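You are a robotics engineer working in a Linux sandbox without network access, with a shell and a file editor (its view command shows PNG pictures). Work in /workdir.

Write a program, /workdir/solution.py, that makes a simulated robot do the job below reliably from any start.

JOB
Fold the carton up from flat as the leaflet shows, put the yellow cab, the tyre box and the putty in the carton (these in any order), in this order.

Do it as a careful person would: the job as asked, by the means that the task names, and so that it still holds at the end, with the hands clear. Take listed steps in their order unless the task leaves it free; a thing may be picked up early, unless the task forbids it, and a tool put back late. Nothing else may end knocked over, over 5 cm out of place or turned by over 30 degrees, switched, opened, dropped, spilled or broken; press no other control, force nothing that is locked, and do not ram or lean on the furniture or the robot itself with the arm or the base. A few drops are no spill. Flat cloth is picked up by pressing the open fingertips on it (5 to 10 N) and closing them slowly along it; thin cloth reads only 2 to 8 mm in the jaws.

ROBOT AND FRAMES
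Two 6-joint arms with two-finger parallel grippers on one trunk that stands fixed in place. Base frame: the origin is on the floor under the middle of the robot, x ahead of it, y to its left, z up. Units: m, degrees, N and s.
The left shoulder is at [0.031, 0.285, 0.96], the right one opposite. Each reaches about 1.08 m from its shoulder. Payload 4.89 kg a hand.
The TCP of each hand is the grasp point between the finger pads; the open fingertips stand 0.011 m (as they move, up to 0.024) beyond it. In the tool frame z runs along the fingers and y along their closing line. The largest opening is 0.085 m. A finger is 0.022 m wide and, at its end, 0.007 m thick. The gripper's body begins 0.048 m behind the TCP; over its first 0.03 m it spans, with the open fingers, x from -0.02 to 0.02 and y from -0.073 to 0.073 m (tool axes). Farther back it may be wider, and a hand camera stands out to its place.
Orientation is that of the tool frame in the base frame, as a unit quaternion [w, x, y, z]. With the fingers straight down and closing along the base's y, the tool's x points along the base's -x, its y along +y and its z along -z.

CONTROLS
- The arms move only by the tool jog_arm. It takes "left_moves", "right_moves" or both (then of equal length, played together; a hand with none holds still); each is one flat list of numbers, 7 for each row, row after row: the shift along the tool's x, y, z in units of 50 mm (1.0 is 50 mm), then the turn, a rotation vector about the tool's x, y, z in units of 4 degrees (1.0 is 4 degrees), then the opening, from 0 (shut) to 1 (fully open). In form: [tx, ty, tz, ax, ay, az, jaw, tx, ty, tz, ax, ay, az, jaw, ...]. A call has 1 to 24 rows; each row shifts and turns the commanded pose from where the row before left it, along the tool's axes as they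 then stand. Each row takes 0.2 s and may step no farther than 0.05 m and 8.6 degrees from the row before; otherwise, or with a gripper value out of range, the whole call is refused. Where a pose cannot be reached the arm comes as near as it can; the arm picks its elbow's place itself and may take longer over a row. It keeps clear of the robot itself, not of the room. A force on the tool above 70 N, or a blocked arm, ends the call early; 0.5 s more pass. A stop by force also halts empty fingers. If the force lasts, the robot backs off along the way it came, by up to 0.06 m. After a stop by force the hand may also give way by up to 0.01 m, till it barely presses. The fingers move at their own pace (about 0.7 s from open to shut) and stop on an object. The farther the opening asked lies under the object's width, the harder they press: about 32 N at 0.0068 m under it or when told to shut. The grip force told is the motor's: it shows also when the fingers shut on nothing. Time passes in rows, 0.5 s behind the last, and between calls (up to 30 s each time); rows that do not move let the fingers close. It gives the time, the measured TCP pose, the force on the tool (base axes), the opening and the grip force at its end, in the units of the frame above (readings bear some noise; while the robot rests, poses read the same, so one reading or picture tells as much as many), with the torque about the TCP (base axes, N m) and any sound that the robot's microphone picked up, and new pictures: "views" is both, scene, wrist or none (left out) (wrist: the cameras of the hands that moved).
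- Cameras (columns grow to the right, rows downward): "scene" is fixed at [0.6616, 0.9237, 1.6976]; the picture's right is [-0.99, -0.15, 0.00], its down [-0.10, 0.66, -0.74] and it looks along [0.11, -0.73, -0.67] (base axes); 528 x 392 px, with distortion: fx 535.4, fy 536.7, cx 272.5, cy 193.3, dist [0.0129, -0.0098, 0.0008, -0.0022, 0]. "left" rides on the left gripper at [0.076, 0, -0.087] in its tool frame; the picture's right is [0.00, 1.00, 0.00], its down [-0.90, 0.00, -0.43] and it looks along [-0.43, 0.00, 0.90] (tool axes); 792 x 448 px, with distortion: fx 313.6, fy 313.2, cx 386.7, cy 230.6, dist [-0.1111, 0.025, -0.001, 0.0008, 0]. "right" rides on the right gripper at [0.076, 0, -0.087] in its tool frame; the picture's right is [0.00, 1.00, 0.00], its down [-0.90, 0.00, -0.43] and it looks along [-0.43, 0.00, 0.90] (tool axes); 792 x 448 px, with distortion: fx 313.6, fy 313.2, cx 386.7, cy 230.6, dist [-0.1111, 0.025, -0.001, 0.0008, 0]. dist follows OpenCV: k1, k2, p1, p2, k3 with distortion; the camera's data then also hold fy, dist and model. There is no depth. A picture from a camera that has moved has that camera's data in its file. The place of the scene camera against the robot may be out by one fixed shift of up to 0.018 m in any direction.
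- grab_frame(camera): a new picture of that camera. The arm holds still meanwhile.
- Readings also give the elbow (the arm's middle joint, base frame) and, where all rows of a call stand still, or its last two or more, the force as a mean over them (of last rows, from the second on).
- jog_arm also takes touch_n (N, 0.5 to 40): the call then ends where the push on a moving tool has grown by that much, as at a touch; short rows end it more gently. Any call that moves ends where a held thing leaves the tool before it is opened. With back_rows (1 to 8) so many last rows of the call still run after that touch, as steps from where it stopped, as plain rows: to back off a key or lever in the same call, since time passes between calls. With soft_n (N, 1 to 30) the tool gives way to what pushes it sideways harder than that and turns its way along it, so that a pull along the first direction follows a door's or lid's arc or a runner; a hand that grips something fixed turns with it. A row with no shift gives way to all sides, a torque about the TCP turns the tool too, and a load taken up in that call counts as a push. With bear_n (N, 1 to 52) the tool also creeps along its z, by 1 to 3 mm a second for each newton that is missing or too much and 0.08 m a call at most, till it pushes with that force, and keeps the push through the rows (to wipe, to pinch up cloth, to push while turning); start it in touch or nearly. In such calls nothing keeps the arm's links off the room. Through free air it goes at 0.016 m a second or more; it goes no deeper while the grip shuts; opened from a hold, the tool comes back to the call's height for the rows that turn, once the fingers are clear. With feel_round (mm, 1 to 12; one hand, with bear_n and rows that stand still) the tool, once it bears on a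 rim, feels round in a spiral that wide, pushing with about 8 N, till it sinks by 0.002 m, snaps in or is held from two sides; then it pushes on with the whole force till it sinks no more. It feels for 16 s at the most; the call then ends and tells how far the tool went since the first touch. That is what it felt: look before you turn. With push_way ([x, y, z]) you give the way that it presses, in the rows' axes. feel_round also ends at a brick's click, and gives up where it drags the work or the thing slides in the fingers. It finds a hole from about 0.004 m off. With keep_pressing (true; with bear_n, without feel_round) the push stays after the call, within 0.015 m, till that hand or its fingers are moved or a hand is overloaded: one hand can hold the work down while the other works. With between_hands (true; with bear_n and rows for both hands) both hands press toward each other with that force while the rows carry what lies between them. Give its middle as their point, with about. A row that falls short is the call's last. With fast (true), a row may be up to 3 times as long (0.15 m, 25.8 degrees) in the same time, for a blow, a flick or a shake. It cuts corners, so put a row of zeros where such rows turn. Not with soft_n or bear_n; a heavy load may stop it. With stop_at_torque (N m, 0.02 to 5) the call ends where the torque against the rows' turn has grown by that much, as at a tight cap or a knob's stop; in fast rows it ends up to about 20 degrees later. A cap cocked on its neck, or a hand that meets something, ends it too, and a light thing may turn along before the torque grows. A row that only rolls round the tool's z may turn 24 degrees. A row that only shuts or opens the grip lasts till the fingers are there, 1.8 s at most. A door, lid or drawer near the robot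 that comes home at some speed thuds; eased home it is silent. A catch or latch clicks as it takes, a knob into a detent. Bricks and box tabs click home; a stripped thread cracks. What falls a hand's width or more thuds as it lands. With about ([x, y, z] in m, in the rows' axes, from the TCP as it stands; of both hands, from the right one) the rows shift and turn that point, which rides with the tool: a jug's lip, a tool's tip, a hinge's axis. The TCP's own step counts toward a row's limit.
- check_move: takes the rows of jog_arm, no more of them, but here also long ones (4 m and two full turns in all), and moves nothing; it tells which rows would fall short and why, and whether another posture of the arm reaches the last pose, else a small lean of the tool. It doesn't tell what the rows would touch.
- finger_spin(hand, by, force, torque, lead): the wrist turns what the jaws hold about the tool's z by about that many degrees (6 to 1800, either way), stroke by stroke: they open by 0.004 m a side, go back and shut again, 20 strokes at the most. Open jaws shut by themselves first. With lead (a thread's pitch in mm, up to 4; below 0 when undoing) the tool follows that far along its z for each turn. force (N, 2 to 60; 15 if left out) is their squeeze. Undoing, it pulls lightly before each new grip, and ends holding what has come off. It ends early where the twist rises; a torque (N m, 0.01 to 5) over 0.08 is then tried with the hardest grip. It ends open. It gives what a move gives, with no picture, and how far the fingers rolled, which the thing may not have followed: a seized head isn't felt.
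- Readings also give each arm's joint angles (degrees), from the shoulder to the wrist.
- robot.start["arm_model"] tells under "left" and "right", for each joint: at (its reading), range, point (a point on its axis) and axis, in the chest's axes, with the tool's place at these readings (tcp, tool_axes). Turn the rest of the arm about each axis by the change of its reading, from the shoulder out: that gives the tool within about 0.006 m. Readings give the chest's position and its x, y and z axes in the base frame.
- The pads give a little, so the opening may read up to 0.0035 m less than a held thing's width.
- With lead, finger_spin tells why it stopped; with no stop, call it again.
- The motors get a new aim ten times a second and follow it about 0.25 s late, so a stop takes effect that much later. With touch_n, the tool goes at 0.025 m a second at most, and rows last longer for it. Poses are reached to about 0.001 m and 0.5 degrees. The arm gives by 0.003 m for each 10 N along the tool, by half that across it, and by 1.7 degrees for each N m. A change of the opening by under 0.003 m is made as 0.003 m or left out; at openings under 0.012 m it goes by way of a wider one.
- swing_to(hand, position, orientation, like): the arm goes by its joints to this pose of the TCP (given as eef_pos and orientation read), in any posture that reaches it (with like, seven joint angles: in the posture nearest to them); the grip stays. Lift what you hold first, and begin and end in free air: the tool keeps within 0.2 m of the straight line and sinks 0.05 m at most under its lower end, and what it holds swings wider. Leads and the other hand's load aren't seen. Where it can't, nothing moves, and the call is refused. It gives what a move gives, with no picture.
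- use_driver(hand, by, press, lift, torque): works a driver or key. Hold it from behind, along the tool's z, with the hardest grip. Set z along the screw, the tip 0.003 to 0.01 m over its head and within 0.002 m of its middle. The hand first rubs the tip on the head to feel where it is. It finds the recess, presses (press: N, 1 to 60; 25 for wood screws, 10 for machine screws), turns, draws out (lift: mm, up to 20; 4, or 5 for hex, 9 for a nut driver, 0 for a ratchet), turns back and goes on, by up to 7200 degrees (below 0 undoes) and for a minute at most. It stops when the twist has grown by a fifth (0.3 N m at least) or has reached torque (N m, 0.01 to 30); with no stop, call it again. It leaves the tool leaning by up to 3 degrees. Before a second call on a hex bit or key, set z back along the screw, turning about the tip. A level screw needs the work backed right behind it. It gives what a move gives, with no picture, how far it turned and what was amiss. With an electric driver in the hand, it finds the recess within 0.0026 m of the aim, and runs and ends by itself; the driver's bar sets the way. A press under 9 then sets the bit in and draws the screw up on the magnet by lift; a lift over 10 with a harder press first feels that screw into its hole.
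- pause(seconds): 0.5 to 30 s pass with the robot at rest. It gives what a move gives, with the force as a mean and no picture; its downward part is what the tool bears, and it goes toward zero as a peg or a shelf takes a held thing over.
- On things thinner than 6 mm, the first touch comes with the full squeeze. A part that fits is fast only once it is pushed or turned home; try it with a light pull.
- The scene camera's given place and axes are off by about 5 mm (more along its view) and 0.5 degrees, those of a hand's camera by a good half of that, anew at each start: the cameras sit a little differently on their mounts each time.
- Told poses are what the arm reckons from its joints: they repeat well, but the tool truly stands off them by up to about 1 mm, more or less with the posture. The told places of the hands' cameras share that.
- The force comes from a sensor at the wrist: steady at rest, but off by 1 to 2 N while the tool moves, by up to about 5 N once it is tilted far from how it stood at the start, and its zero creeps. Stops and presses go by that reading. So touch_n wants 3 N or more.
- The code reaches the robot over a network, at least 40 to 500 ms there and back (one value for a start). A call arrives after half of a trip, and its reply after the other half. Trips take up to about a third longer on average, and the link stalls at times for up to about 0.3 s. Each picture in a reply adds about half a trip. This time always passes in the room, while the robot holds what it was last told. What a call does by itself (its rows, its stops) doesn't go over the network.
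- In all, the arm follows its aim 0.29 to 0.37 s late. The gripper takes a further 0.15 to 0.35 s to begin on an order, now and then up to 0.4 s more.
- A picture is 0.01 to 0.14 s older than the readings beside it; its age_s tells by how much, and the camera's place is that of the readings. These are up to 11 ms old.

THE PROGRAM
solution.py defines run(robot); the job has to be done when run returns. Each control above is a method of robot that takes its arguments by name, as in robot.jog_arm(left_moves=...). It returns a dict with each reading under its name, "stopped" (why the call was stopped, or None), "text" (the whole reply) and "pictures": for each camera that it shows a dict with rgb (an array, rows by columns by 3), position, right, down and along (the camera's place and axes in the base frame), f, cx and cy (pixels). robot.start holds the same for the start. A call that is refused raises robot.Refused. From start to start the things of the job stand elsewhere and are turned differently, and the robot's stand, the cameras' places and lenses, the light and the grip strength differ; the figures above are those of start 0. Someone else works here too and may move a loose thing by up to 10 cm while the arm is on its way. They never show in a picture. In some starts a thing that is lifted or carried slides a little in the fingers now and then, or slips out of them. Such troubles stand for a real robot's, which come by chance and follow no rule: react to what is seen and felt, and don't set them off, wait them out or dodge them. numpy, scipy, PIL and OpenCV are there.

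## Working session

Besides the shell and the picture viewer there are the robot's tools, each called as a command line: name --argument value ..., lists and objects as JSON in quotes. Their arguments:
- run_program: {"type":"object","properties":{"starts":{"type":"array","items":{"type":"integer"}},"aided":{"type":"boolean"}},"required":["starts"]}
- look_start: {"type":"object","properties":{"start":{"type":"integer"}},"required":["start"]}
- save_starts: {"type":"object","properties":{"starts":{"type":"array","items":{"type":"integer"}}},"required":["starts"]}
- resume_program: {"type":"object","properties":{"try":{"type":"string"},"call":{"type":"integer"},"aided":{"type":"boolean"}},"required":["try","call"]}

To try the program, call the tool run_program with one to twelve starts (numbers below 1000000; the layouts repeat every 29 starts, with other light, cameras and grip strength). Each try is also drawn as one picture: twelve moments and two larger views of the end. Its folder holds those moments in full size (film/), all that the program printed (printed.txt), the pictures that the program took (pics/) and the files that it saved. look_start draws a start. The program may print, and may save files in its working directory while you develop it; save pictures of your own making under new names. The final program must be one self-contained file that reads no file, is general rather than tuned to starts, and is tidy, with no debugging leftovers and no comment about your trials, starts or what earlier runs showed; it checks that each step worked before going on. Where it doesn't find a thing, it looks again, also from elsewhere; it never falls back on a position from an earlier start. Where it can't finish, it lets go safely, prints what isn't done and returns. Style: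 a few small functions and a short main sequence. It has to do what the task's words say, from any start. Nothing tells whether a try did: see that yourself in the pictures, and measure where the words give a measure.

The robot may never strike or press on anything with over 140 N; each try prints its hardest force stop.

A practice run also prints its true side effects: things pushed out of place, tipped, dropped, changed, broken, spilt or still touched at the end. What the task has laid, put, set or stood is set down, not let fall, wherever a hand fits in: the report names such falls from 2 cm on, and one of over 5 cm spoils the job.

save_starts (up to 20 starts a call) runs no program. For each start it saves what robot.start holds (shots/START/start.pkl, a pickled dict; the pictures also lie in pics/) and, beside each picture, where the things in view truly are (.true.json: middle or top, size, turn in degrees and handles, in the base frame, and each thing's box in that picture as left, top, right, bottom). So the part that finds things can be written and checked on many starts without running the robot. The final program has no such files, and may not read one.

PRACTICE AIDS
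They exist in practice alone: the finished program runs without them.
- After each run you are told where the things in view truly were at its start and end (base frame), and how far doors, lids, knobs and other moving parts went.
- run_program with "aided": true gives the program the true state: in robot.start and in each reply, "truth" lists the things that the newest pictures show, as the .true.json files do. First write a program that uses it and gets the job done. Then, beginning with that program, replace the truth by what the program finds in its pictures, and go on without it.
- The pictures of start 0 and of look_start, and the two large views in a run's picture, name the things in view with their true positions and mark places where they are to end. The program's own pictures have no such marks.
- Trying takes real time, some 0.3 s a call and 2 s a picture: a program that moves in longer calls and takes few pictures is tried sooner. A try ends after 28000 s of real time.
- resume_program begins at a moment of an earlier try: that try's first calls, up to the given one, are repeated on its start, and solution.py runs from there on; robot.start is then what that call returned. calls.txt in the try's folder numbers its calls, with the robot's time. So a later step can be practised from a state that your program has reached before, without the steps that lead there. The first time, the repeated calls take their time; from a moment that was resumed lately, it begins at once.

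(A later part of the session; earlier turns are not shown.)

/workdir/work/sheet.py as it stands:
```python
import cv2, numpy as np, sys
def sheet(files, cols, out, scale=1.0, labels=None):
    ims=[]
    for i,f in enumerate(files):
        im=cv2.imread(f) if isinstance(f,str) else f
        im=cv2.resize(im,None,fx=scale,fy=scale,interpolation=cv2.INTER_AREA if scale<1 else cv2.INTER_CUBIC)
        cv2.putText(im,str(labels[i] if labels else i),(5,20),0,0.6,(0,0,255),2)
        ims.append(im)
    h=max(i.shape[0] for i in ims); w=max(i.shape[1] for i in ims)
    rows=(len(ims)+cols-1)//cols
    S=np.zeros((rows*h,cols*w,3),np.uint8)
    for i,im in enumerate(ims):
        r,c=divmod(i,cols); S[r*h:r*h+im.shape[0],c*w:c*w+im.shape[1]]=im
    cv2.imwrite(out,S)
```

View /workdir/work/s1.png

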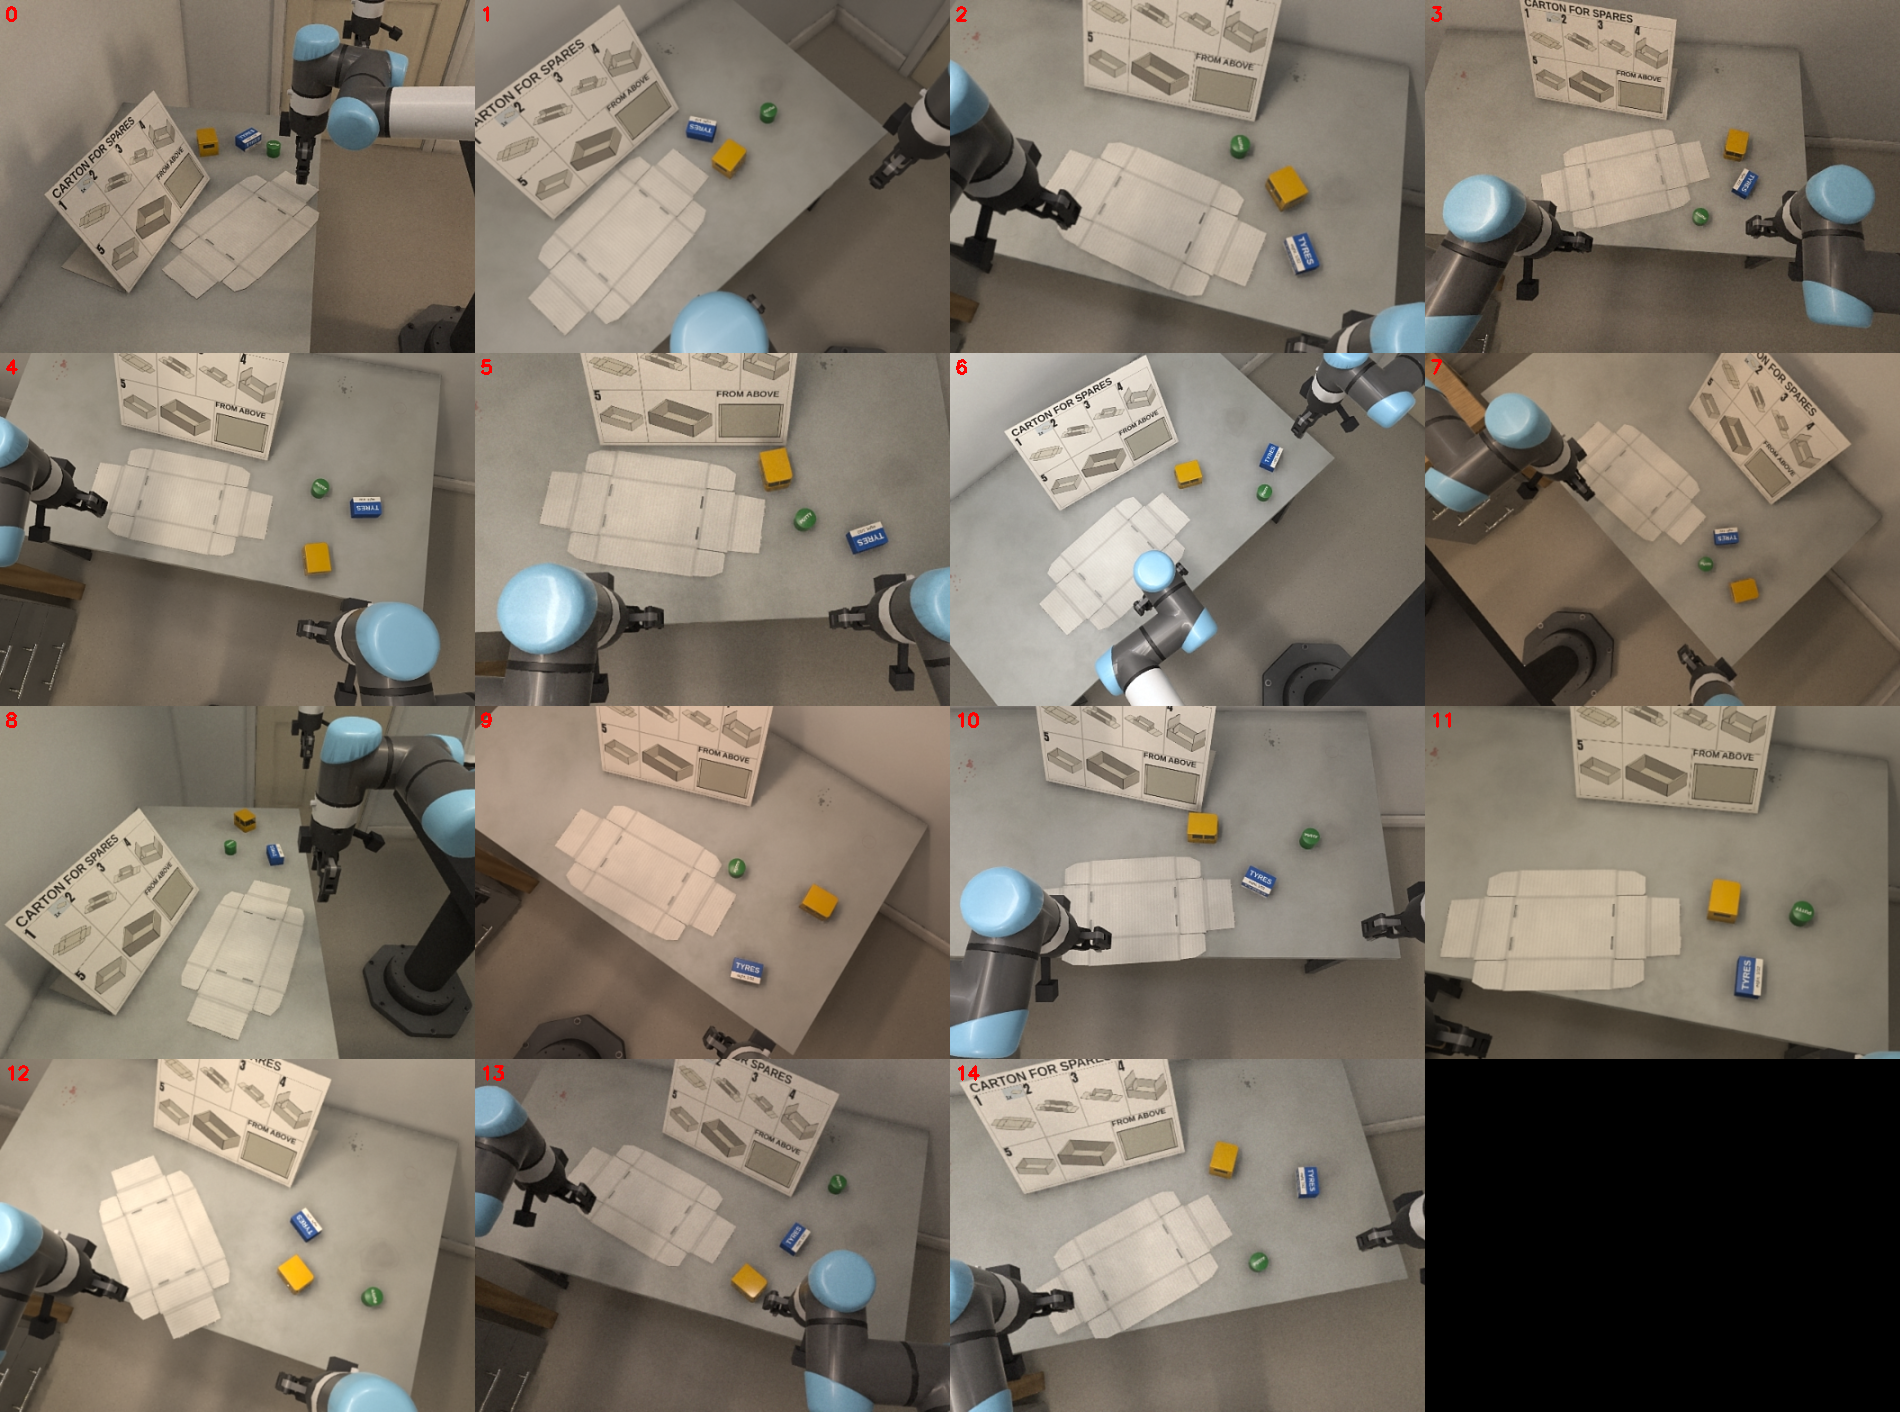

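View /workdir/work/s2.png

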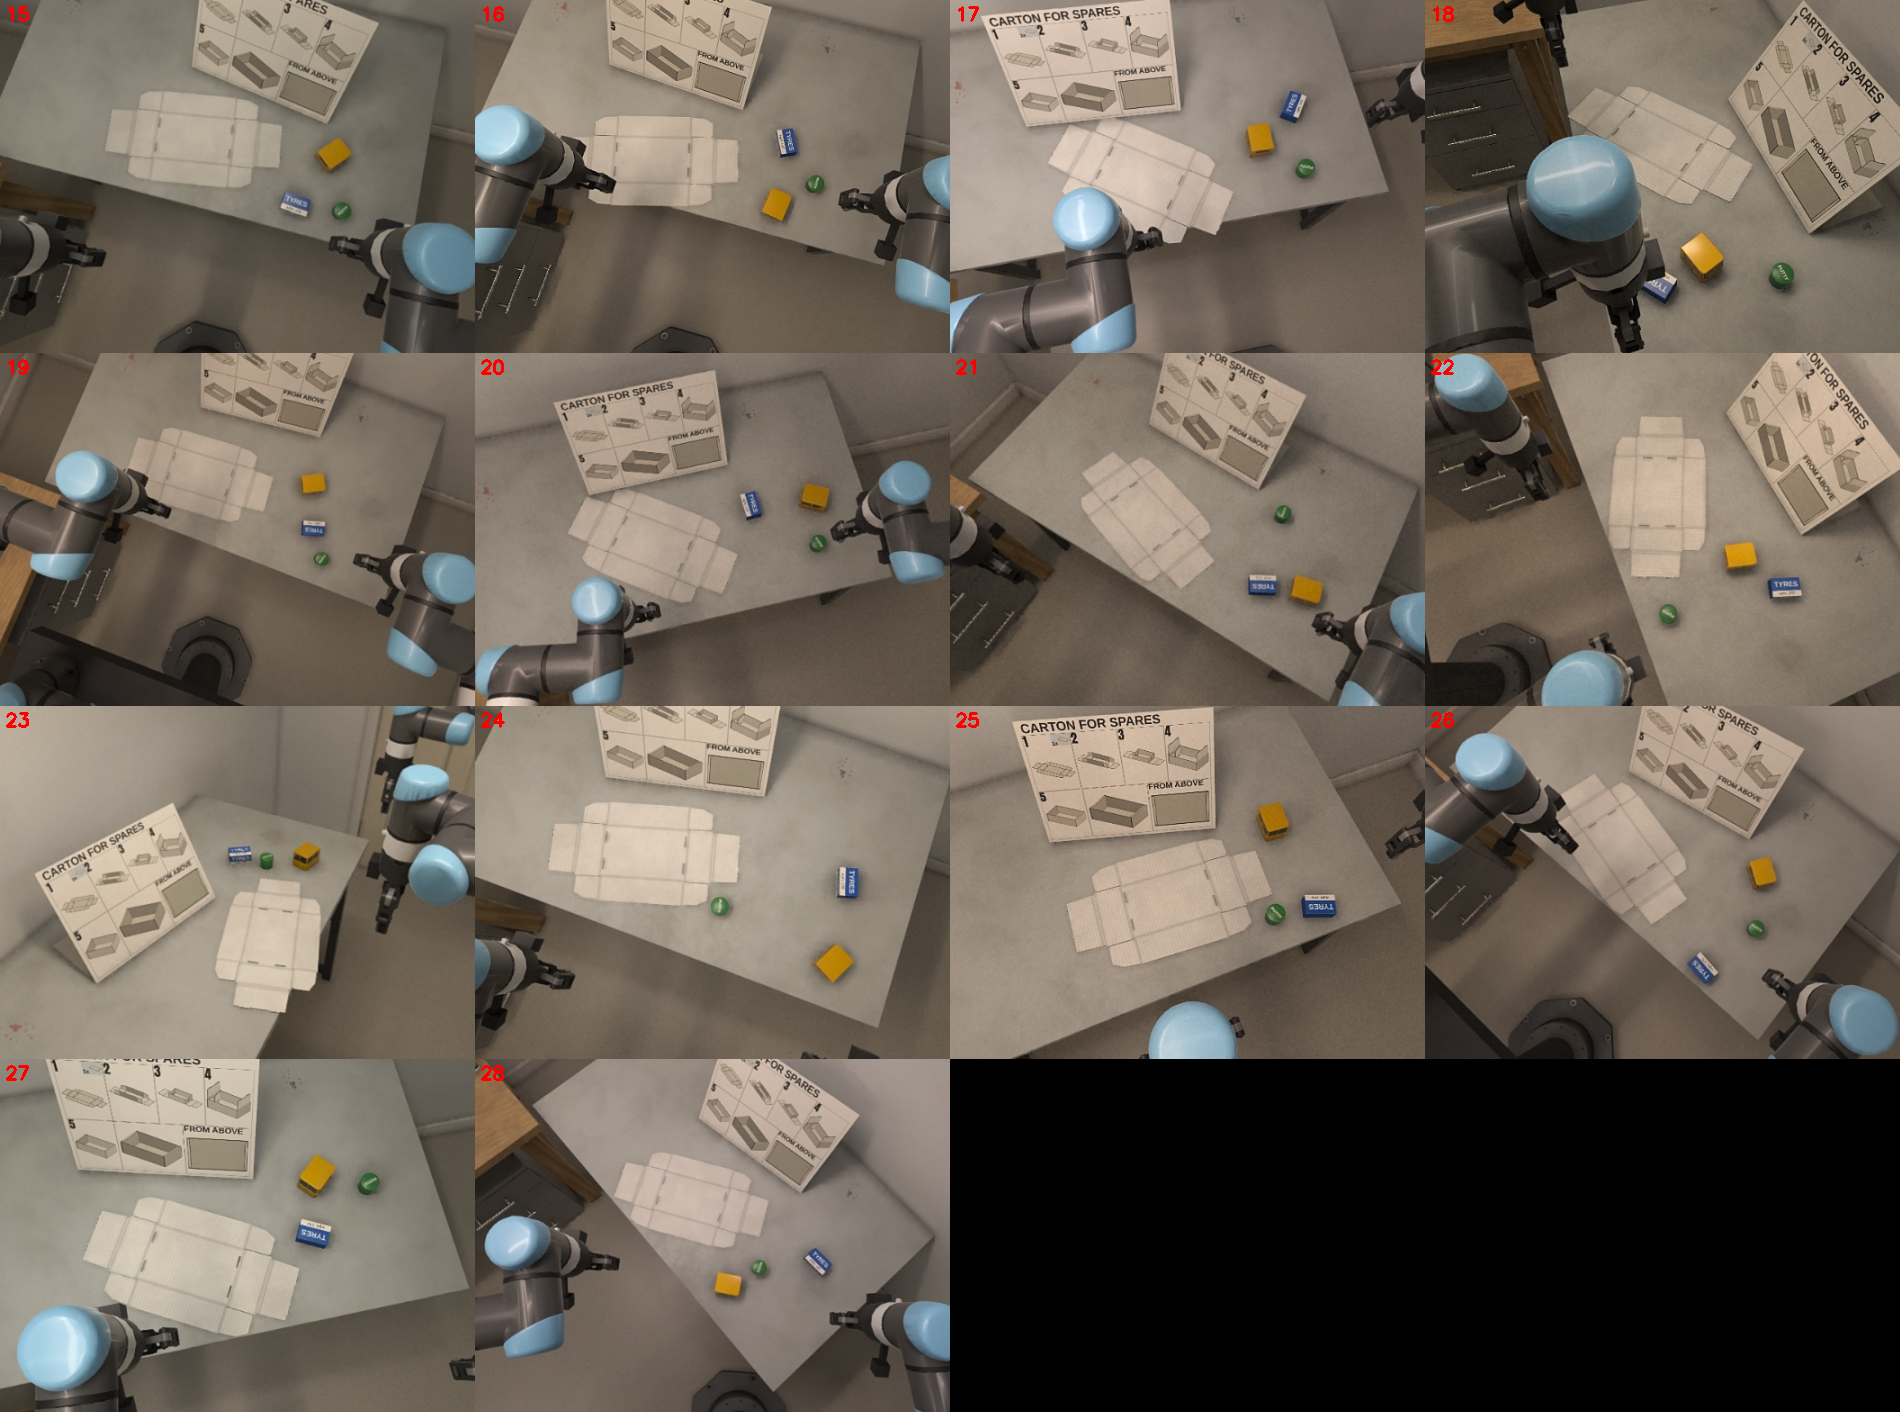

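```bash
cd /workdir; cat > solution.py <<'E'
import numpy as np, cv2
from scipy.spatial.transform import Rotation as Rot

def pose_of(r, hand):
    w,x,y,z = r[hand+'_orientation']
    return np.array(r[hand+'_eef_pos'],float), Rot.from_quat([x,y,z,w]).as_matrix()

def rows_to(p0,R0,p1,R1,jaw,step=0.04,turn=7):
    rv = Rot.from_matrix(R0.T@R1).as_rotvec()
    n = int(max(1,np.ceil(np.linalg.norm(p1-p0)/step),np.ceil(np.degrees(np.linalg.norm(rv))/turn)))
    rows=[];R=R0
    for i in range(n):
        rows += list(R.T@(p1-p0)/n/0.05)+list(np.degrees(rv/n)/4)+[jaw]
        R=R@Rot.from_rotvec(rv/n).as_matrix()
    return [float(v) for v in rows]

def run(robot):
    r=robot.start
    p,R=pose_of(r,'left')
    D=np.diag([-1.,1,-1])
    for pos,tilt in (([0.80,0.16,1.05],-45),([0.90,0.16,1.0],-40),([0.88,0.08,1.0],-40),([0.88,0.24,1.0],-40)):
        R1=Rot.from_euler('y',tilt,degrees=True).as_matrix()@D@Rot.from_euler('z',180,degrees=True).as_matrix() if False else Rot.from_euler('y',tilt+15,degrees=True).as_matrix()@D
        r=robot.jog_arm(left_moves=rows_to(p,R,np.array(pos),R1,1.0),views='wrist')
        print(r['text'])
        p,R=pose_of(r,'left')
    print(list(r.keys()))
    print([a for a in dir(robot) if not a.startswith('_')])
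E
python3 - <<'E'
import json
for s in range(3):
    T={}
    for c in ['scene','left','right']:
        for t in json.load(open(f'/workdir/shots/{s}/pics/000_{c}.true.json'))['things']: T[t['name']]=t
    print(list(T))
E
```

```text
['carton', 'yellow cab', 'carton inside', 'tyre box', 'putty', 'carton front wall', 'carton right front ear', 'carton left front ear', 'carton right outer wall', 'carton right wall top', 'carton left outer wall', 'carton right inner wall', 'carton back wall', 'carton left wall top', 'carton right back ear', 'carton left inner wall']
['carton', 'yellow cab', 'carton inside', 'tyre box', 'putty', 'carton back wall', 'carton right back ear', 'carton left back ear']
['carton', 'yellow cab', 'carton inside', 'tyre box', 'putty', 'carton left inner wall', 'carton right back ear', 'carton back wall', 'carton left back ear', 'carton left wall top', 'carton right outer wall', 'carton left outer wall', 'carton right wall top', 'carton right inner wall', 'carton right front ear', 'carton front wall']
```

run_program --starts '[0]' --aided true

```text
start 0: the program ran to its end; ended at 7 s after 4 calls; force stops 0; side effects: none; picture: runs/003_start0/film.png
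truly, at the start (base frame, m): carton middle [0.78, 0.097, 0.741], turned -124.0 degrees; yellow cab middle [0.949, -0.206, 0.767], turned 110.0 degrees; carton inside top [0.784, 0.094, 0.743], turned -124.0 degrees; tyre box middle [0.826, -0.247, 0.758], turned -129.0 degrees; putty middle [0.744, -0.211, 0.759], turned -3.0 degrees; carton front wall middle [0.699, 0.151, 0.741], turned to 0.0 degrees (shut 90.0, open 0.0); carton right front ear middle [0.625, 0.038, 0.741], turned to 0.0 degrees (shut 90.0, open 0.0); carton left front ear middle [0.774, 0.262, 0.741], turned to 0.0 degrees (shut 90.0, open 0.0); carton right outer wall middle [0.703, -0.02, 0.741], turned to 0.0 degrees (shut 90.0, open 0.0); carton right wall top middle [0.684, -0.049, 0.741], turned to 0.0 degrees (shut 90.0, open 0.0); carton left outer wall middle [0.858, 0.213, 0.741], turned to 0.0 degrees (shut 90.0, open 0.0); carton right inner wall middle [0.665, -0.078, 0.741], turned to 0.0 degrees (shut 90.0, open 0.0); carton back wall middle [0.862, 0.042, 0.741], turned to 0.0 degrees (shut 90.0, open 0.0); carton left wall top middle [0.877, 0.242, 0.741], turned to 0.0 degrees (shut 90.0, open 0.0); carton right back ear middle [0.787, -0.069, 0.741], turned to 0.0 degrees (shut 90.0, open 0.0); carton left inner wall middle [0.896, 0.271, 0.741], turned to 0.0 degrees (shut 90.0, open 0.0)
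truly, at the end (base frame, m): carton middle [0.78, 0.097, 0.741], turned -124.0 degrees; yellow cab middle [0.949, -0.206, 0.767], turned 110.0 degrees; carton inside top [0.784, 0.094, 0.743], turned -124.0 degrees; tyre box middle [0.826, -0.247, 0.758], turned -129.0 degrees; putty middle [0.744, -0.211, 0.759], turned -3.0 degrees; carton left wall top middle [0.877, 0.242, 0.741], turned to 0.0 degrees (shut 90.0, open 0.0); carton left inner wall middle [0.896, 0.271, 0.741], turned to 0.0 degrees (shut 90.0, open 0.0); carton left outer wall middle [0.858, 0.213, 0.741], turned to 0.0 degrees (shut 90.0, open 0.0); leaflet middle [1.059, 0.111, 0.873], turned -105.0 degrees; carton left back ear middle [0.936, 0.156, 0.741], turned to 0.0 degrees (shut 90.0, open 0.0); carton left front ear middle [0.774, 0.262, 0.741], turned to 0.0 degrees (shut 90.0, open 0.0); carton back wall middle [0.862, 0.042, 0.741], turned to 0.0 degrees (shut 90.0, open 0.0); carton front wall middle [0.699, 0.151, 0.741], turned to 0.0 degrees (shut 90.0, open 0.0); carton right inner wall middle [0.665, -0.078, 0.741], turned to 0.0 degrees (shut 90.0, open 0.0); carton right wall top middle [0.684, -0.049, 0.741], turned to 0.0 degrees (shut 90.0, open 0.0); carton right outer wall middle [0.703, -0.02, 0.741], turned to 0.0 degrees (shut 90.0, open 0.0)
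truly, parts that move: carton front wall turns from 90 (shut) to 0 (open) degrees: 0 at the start, 0 to 0 on the way, 0 at the end; carton right front ear turns from 90 (shut) to 0 (open) degrees: 0 at the start, 0 to 0 on the way, 0 at the end; carton left front ear turns from 90 (shut) to 0 (open) degrees: 0 at the start, 0 to 0 on the way, 0 at the end; carton right outer wall turns from 90 (shut) to 0 (open) degrees: 0 at the start, 0 to 0 on the way, 0 at the end; carton right wall top turns from 90 (shut) to 0 (open) degrees: 0 at the start, 0 to 0 on the way, 0 at the end; carton left outer wall turns from 90 (shut) to 0 (open) degrees: 0 at the start, 0 to 0 on the way, 0 at the end; carton right inner wall turns from 90 (shut) to 0 (open) degrees: 0 at the start, 0 to 0 on the way, 0 at the end; carton back wall turns from 90 (shut) to 0 (open) degrees: 0 at the start, 0 to 0 on the way, 0 at the end
12, 1.0243]
right_orientation: [0.0, 0.001, 1.0, 0.0]
right_ft_force: [0.2, -0.2, 0.3]
right_ft_torque: [0.03, 0.03, -0.01]
right_grip_width: 0.0851
right_gripper_force: 0.0
right_joint angles: [0.6, -0.5, 0.0, 108.1, 107.7, 90.0, 0.7]
right_elbow: [0.0561, -0.413, 1.3849]
left joints allow a turn about the tool's z of: [180.0, -160.0]
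chest position: [0.0, 0.0, 0.96]
chest axes: [[1.0, -0.0001, -0.0001], [0.0001, 1.0, 0.0], [0.0001, 0.0, 1.0]]
clock: 4.8
left_eef_pos: [0.8802, 0.08, 0.9998]
left_orientation: [0.219, -0.001, 0.976, 0.001]
left_ft_force: [0.2, 0.3, -0.7]
left_ft_torque: [-0.04, -0.01, -0.06]
left_grip_width: 0.0851
left_gripper_force: 0.0
left_joint angles: [15.7, 46.2, 0.0, 55.1, 125.7, 96.7, 14.3]
left_elbow: [0.3542, 0.3301, 1.2541]
right_eef_pos: [0.5286, -0.2814, 1.0243]
right_orientation: [0.0, 0.001, 1.0, 0.0]
right_ft_force: [0.1, -0.3, 0.4]
right_ft_torque: [0.05, 0.02, 0.0]
right_grip_width: 0.0851
right_gripper_force: 0.0
right_joint angles: [0.6, -0.5, 0.0, 108.1, 107.7, 90.0, 0.7]
right_elbow: [0.0561, -0.413, 1.3849]
left joints allow a turn about the tool's z of: [190.0, -160.0]
chest position: [-0.0002, -0.0001, 0.96]
chest axes: [[1.0, -0.0001, 0.0001], [0.0001, 1.0, 0.0001], [-0.0001, -0.0001, 1.0]]
clock: 6.6
left_eef_pos: [0.8808, 0.2405, 0.9995]
left_orientation: [0.216, 0.004, 0.976, -0.002]
left_ft_force: [0.1, 0.8, -0.1]
left_ft_torque: [-0.1, 0.0, -0.08]
left_grip_width: 0.0851
left_gripper_force: 0.1
left_joint angles: [3.5, 38.3, 0.0, 68.9, 132.2, 91.1, 2.8]
left_elbow: [0.3232, 0.3971, 1.2929]
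right_eef_pos: [0.5288, -0.281, 1.0243]
right_orientation: [0.0, 0.001, 1.0, 0.0]
right_ft_force: [0.1, 0.0, 0.3]
right_ft_torque: [0.01, 0.0, -0.01]
right_grip_width: 0.0851
right_gripper_force: 0.1
right_joint angles: [0.6, -0.5, 0.0, 108.1, 107.7, 90.0, 0.7]
right_elbow: [0.0561, -0.413, 1.3849]
left joints allow a turn about the tool's z of: [170.0, -170.0]
chest position: [-0.0001, 0.0001, 0.96]
chest axes: [[1.0, 0.0001, 0.0], [-0.0001, 1.0, -0.0001], [0.0, 0.0001, 1.0]]
['stopped', 'text', 'clock', 'left_eef_pos', 'left_orientation', 'left_ft_force', 'left_ft_torque', 'left_grip_width', 'left_gripper_force', 'left_joint angles', 'left_elbow', 'right_eef_pos', 'right_orientation', 'right_ft_force', 'right_ft_torque', 'right_grip_width', 'right_gripper_force', 'right_joint angles', 'right_elbow', "left joints allow a turn about the tool's z of", 'chest position', 'chest axes', 'truth', 'pictures']
['Refused', 'start']
```

```bash
cd /workdir; ls -R runs/003_start0; cat runs/003_start0/calls.txt; head -30 runs/003_start0/printed.txt
```

```text
runs/003_start0:
calls.txt
film
film.png
pics
printed.txt
solution.py

runs/003_start0/film:
00_0s.png
01_0s.png
02_0s.png
03_7s.png
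04_7s.png
05_7s.png
06_7s.png
07_7s.png
08_7s.png
09_7s.png
10_7s.png
11_7s.png

runs/003_start0/pics:
000_left.json
000_left.png
000_right.json
000_right.png
000_scene.json
000_scene.png
001_left.json
001_left.png
002_left.json
002_left.png
003_left.json
003_left.png
004_left.json
004_left.png
1 1.8 s jog_arm
2 3.3 s jog_arm
3 4.8 s jog_arm
4 6.6 s jog_arm
clock: 1.8
left_eef_pos: [0.7997, 0.1606, 1.0503]
left_orientation: [0.258, 0.0, 0.966, 0.0]
left_ft_force: [0.1, 0.6, -0.8]
left_ft_torque: [-0.08, -0.05, -0.08]
left_grip_width: 0.0851
left_gripper_force: 0.1
left_joint angles: [11.2, 27.9, 0.0, 80.6, 137.9, 95.6, 9.8]
left_elbow: [0.254, 0.374, 1.336]
right_eef_pos: [0.5288, -0.2812, 1.0242]
right_orientation: [0.0, 0.001, 1.0, 0.0]
right_ft_force: [0.1, -0.1, -0.2]
right_ft_torque: [0.01, 0.01, 0.0]
right_grip_width: 0.0851
right_gripper_force: 0.0
right_joint angles: [0.6, -0.5, 0.0, 108.1, 107.7, 90.0, 0.7]
right_elbow: [0.0561, -0.413, 1.3849]
left joints allow a turn about the tool's z of: [180.0, -160.0]
chest position: [0.0, 0.0, 0.96]
chest axes: [[1.0, 0.0, -0.0001], [0.0, 1.0, 0.0], [0.0001, 0.0, 1.0]]
clock: 3.3
left_eef_pos: [0.9, 0.1593, 1.0005]
left_orientation: [0.217, -0.001, 0.976, 0.0]
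left_ft_force: [0.0, 0.3, -0.5]
left_ft_torque: [-0.04, -0.03, -0.06]
left_grip_width: 0.0851
left_gripper_force: 0.0
left_joint angles: [9.6, 44.4, 0.0, 58.3, 127.5, 94.1, 8.8]
left_elbow: [0.352, 0.363, 1.264]
right_eef_pos: [0.5288, -0.2812, 1.0243]
```

View /workdir/runs/003_start0/pics/002_left.png

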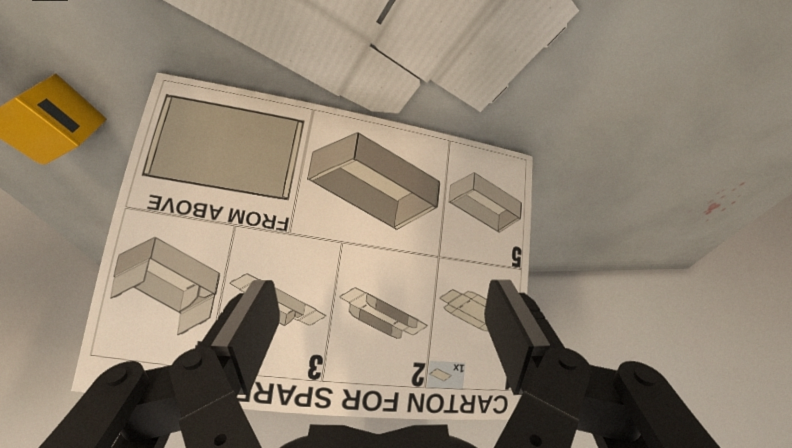

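View /workdir/runs/003_start0/film.png

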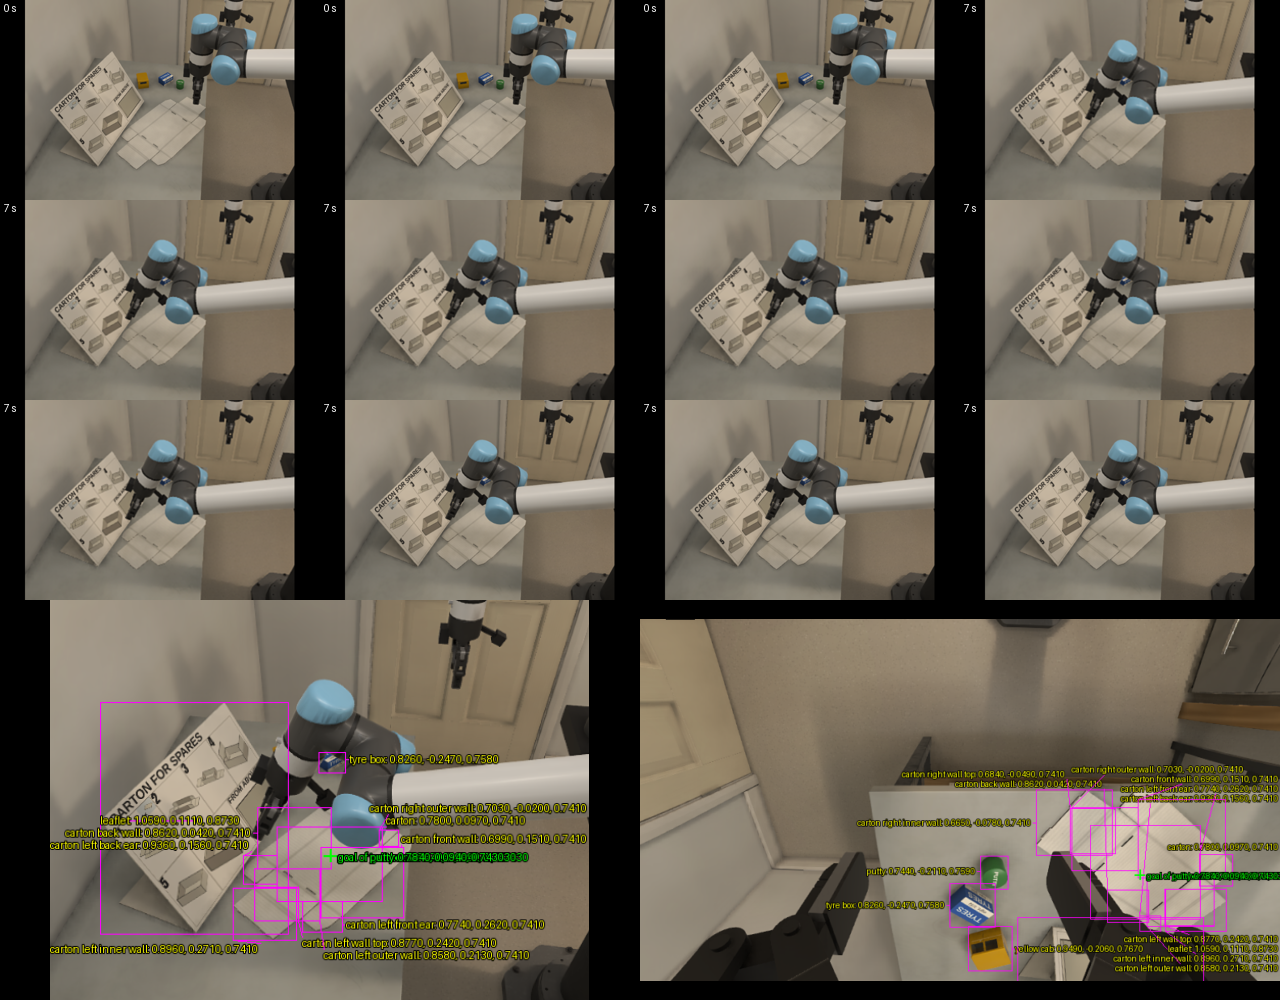

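```bash
cd /workdir/work; python3 -c "
import cv2
ims=[cv2.rotate(cv2.imread('../runs/003_start0/pics/00%d_left.png'%i),cv2.ROTATE_180) for i in (2,3,4)]
from sheet import *
sheet([ims[0][20:390,240:740],ims[1][20:390,140:640],ims[2][20:390,292:792]],2,'l.png',1.9)
"
```

```text
(no output)
```

View /workdir/work/l.png

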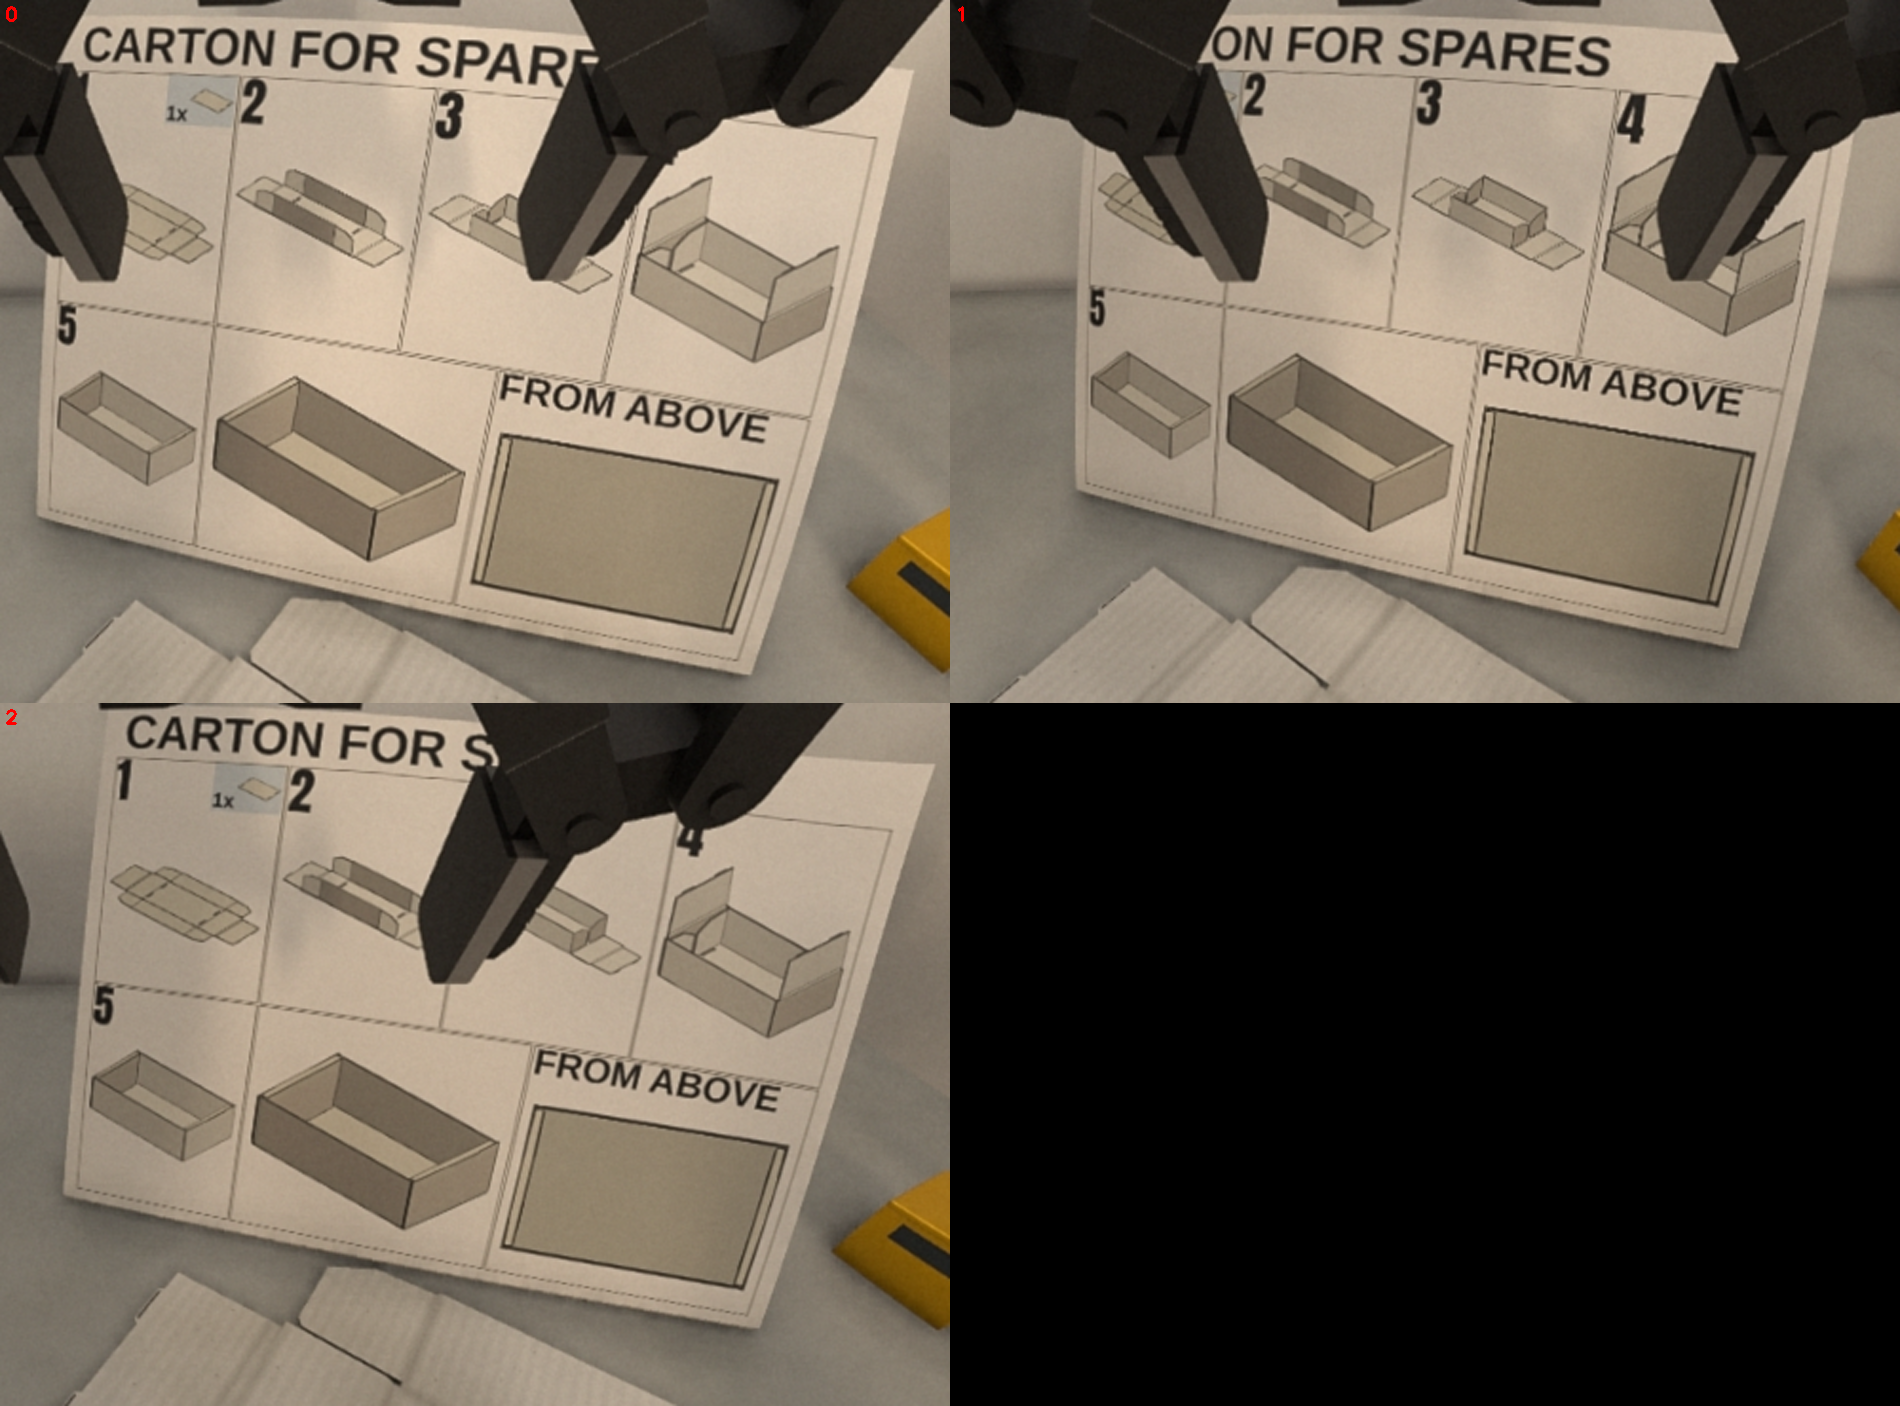

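```bash
cd /workdir/work; cat > geo.py <<'E'
import json,pickle,numpy as np,cv2
def truth(s):
    T={}
    for c in ['scene','left','right']:
        for t in json.load(open(f'/workdir/shots/{s}/pics/000_{c}.true.json'))['things']: T[t['name']]=t
    return T
def start(s): return pickle.load(open(f'/workdir/shots/{s}/start.pkl','rb'))
def project(cam,P):
    P=np.asarray(P,float)-np.asarray(cam['position'])
    z=P@np.asarray(cam['along']); x=P@np.asarray(cam['right'])/z; y=P@np.asarray(cam['down'])/z
    k1,k2,p1,p2,k3=cam['dist']; r2=x*x+y*y; g=1+k1*r2+k2*r2**2+k3*r2**3
    xd=x*g+2*p1*x*y+p2*(r2+2*x*x); yd=y*g+p1*(r2+2*y*y)+2*p2*x*y
    return np.stack([cam['f']*xd+cam['cx'],cam['fy']*yd+cam['cy']],-1)
def loadpic(path):
    cam=json.load(open(path+'.json')); cam['rgb']=cv2.imread(path+'.png')[...,::-1].copy(); return cam
E
python3 - <<'E'
from geo import *
import collections
D=collections.defaultdict(list)
for s in range(29):
    T=truth(s); c=np.array(T['carton']['centre']); a=np.radians(T['carton']['yaw'])
    R=np.array([[np.cos(a),-np.sin(a),0],[np.sin(a),np.cos(a),0],[0,0,1]])
    for n,t in T.items():
        if 'pivot' in t:
            D[n].append(np.r_[R.T@(np.array(t['centre'])-c),R.T@(np.array(t['pivot'])-c),R.T@np.array(t['axis']),R.T@(np.array(t.get('handles',[c])[0])-c)])
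    if 'leaflet' in T: print(s,T['leaflet'])
np.set_printoptions(precision=4,suppress=True,linewidth=200)
for n in sorted(D): print(n.ljust(26),len(D[n]),np.mean(D[n],0))
T=truth(0);c=np.array(T['carton']['centre']); a=np.radians(-123.7)
cam=start(0)['pictures']['left']
u,v=np.meshgrid(np.arange(-0.26,0.26,0.0003),np.arange(0.15,-0.15,-0.0003))
P=np.stack([c[0]+u*np.cos(a)-v*np.sin(a),c[1]+u*np.sin(a)+v*np.cos(a),u*0+0.743],-1)
px=project(cam,P).astype(np.float32)
im=cv2.remap(cam['rgb'][...,::-1].copy(),px[...,0],px[...,1],cv2.INTER_CUBIC)
cv2.imwrite('rect.png',im)
E
```

```text
carton back wall           25 [-0.0001  0.0984  0.     -0.0001  0.0666  0.      1.0004  0.0021  0.      0.      0.      0.    ]
carton front wall          22 [ 0.0001 -0.0982  0.      0.0001 -0.0663  0.     -1.0002 -0.0016  0.      0.      0.      0.    ]
carton left back ear       22 [-0.1349  0.0966  0.     -0.1049  0.0988  0.     -0.0015  1.0005  0.     -0.1595  0.0926  0.    ]
carton left front ear      20 [-0.1346 -0.0969  0.     -0.1048 -0.0987  0.     -0.0013  1.0004  0.     -0.1593 -0.0929  0.    ]
carton left inner wall     22 [-0.2091  0.      0.     -0.178  -0.0001  0.     -0.0008  1.0004  0.     -0.2322 -0.0001  0.    ]
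carton left outer wall     24 [-0.1399 -0.0001  0.     -0.1082 -0.0001  0.     -0.0013  1.0005  0.      0.      0.      0.    ]
carton left wall top       24 [-0.1748 -0.0001  0.     -0.1712 -0.0001  0.     -0.0015  1.0007  0.      0.      0.      0.    ]
carton right back ear      21 [ 0.1346  0.097   0.      0.1048  0.099   0.      0.0023 -1.      0.      0.1593  0.0931  0.    ]
carton right front ear     17 [ 0.1351 -0.0965  0.      0.1052 -0.0985  0.      0.0026 -1.0006  0.      0.1596 -0.0923  0.    ]
carton right inner wall    20 [ 0.2093  0.0004  0.      0.1781  0.0004  0.      0.0009 -1.0004  0.      0.2324  0.0005  0.    ]
carton right outer wall    24 [ 0.14    0.0002  0.      0.1084  0.0003  0.      0.0012 -1.0002  0.      0.      0.      0.    ]
carton right wall top      24 [ 0.1749  0.0003  0.      0.1714  0.0003  0.      0.0013 -1.0003  0.      0.      0.      0.    ]
```

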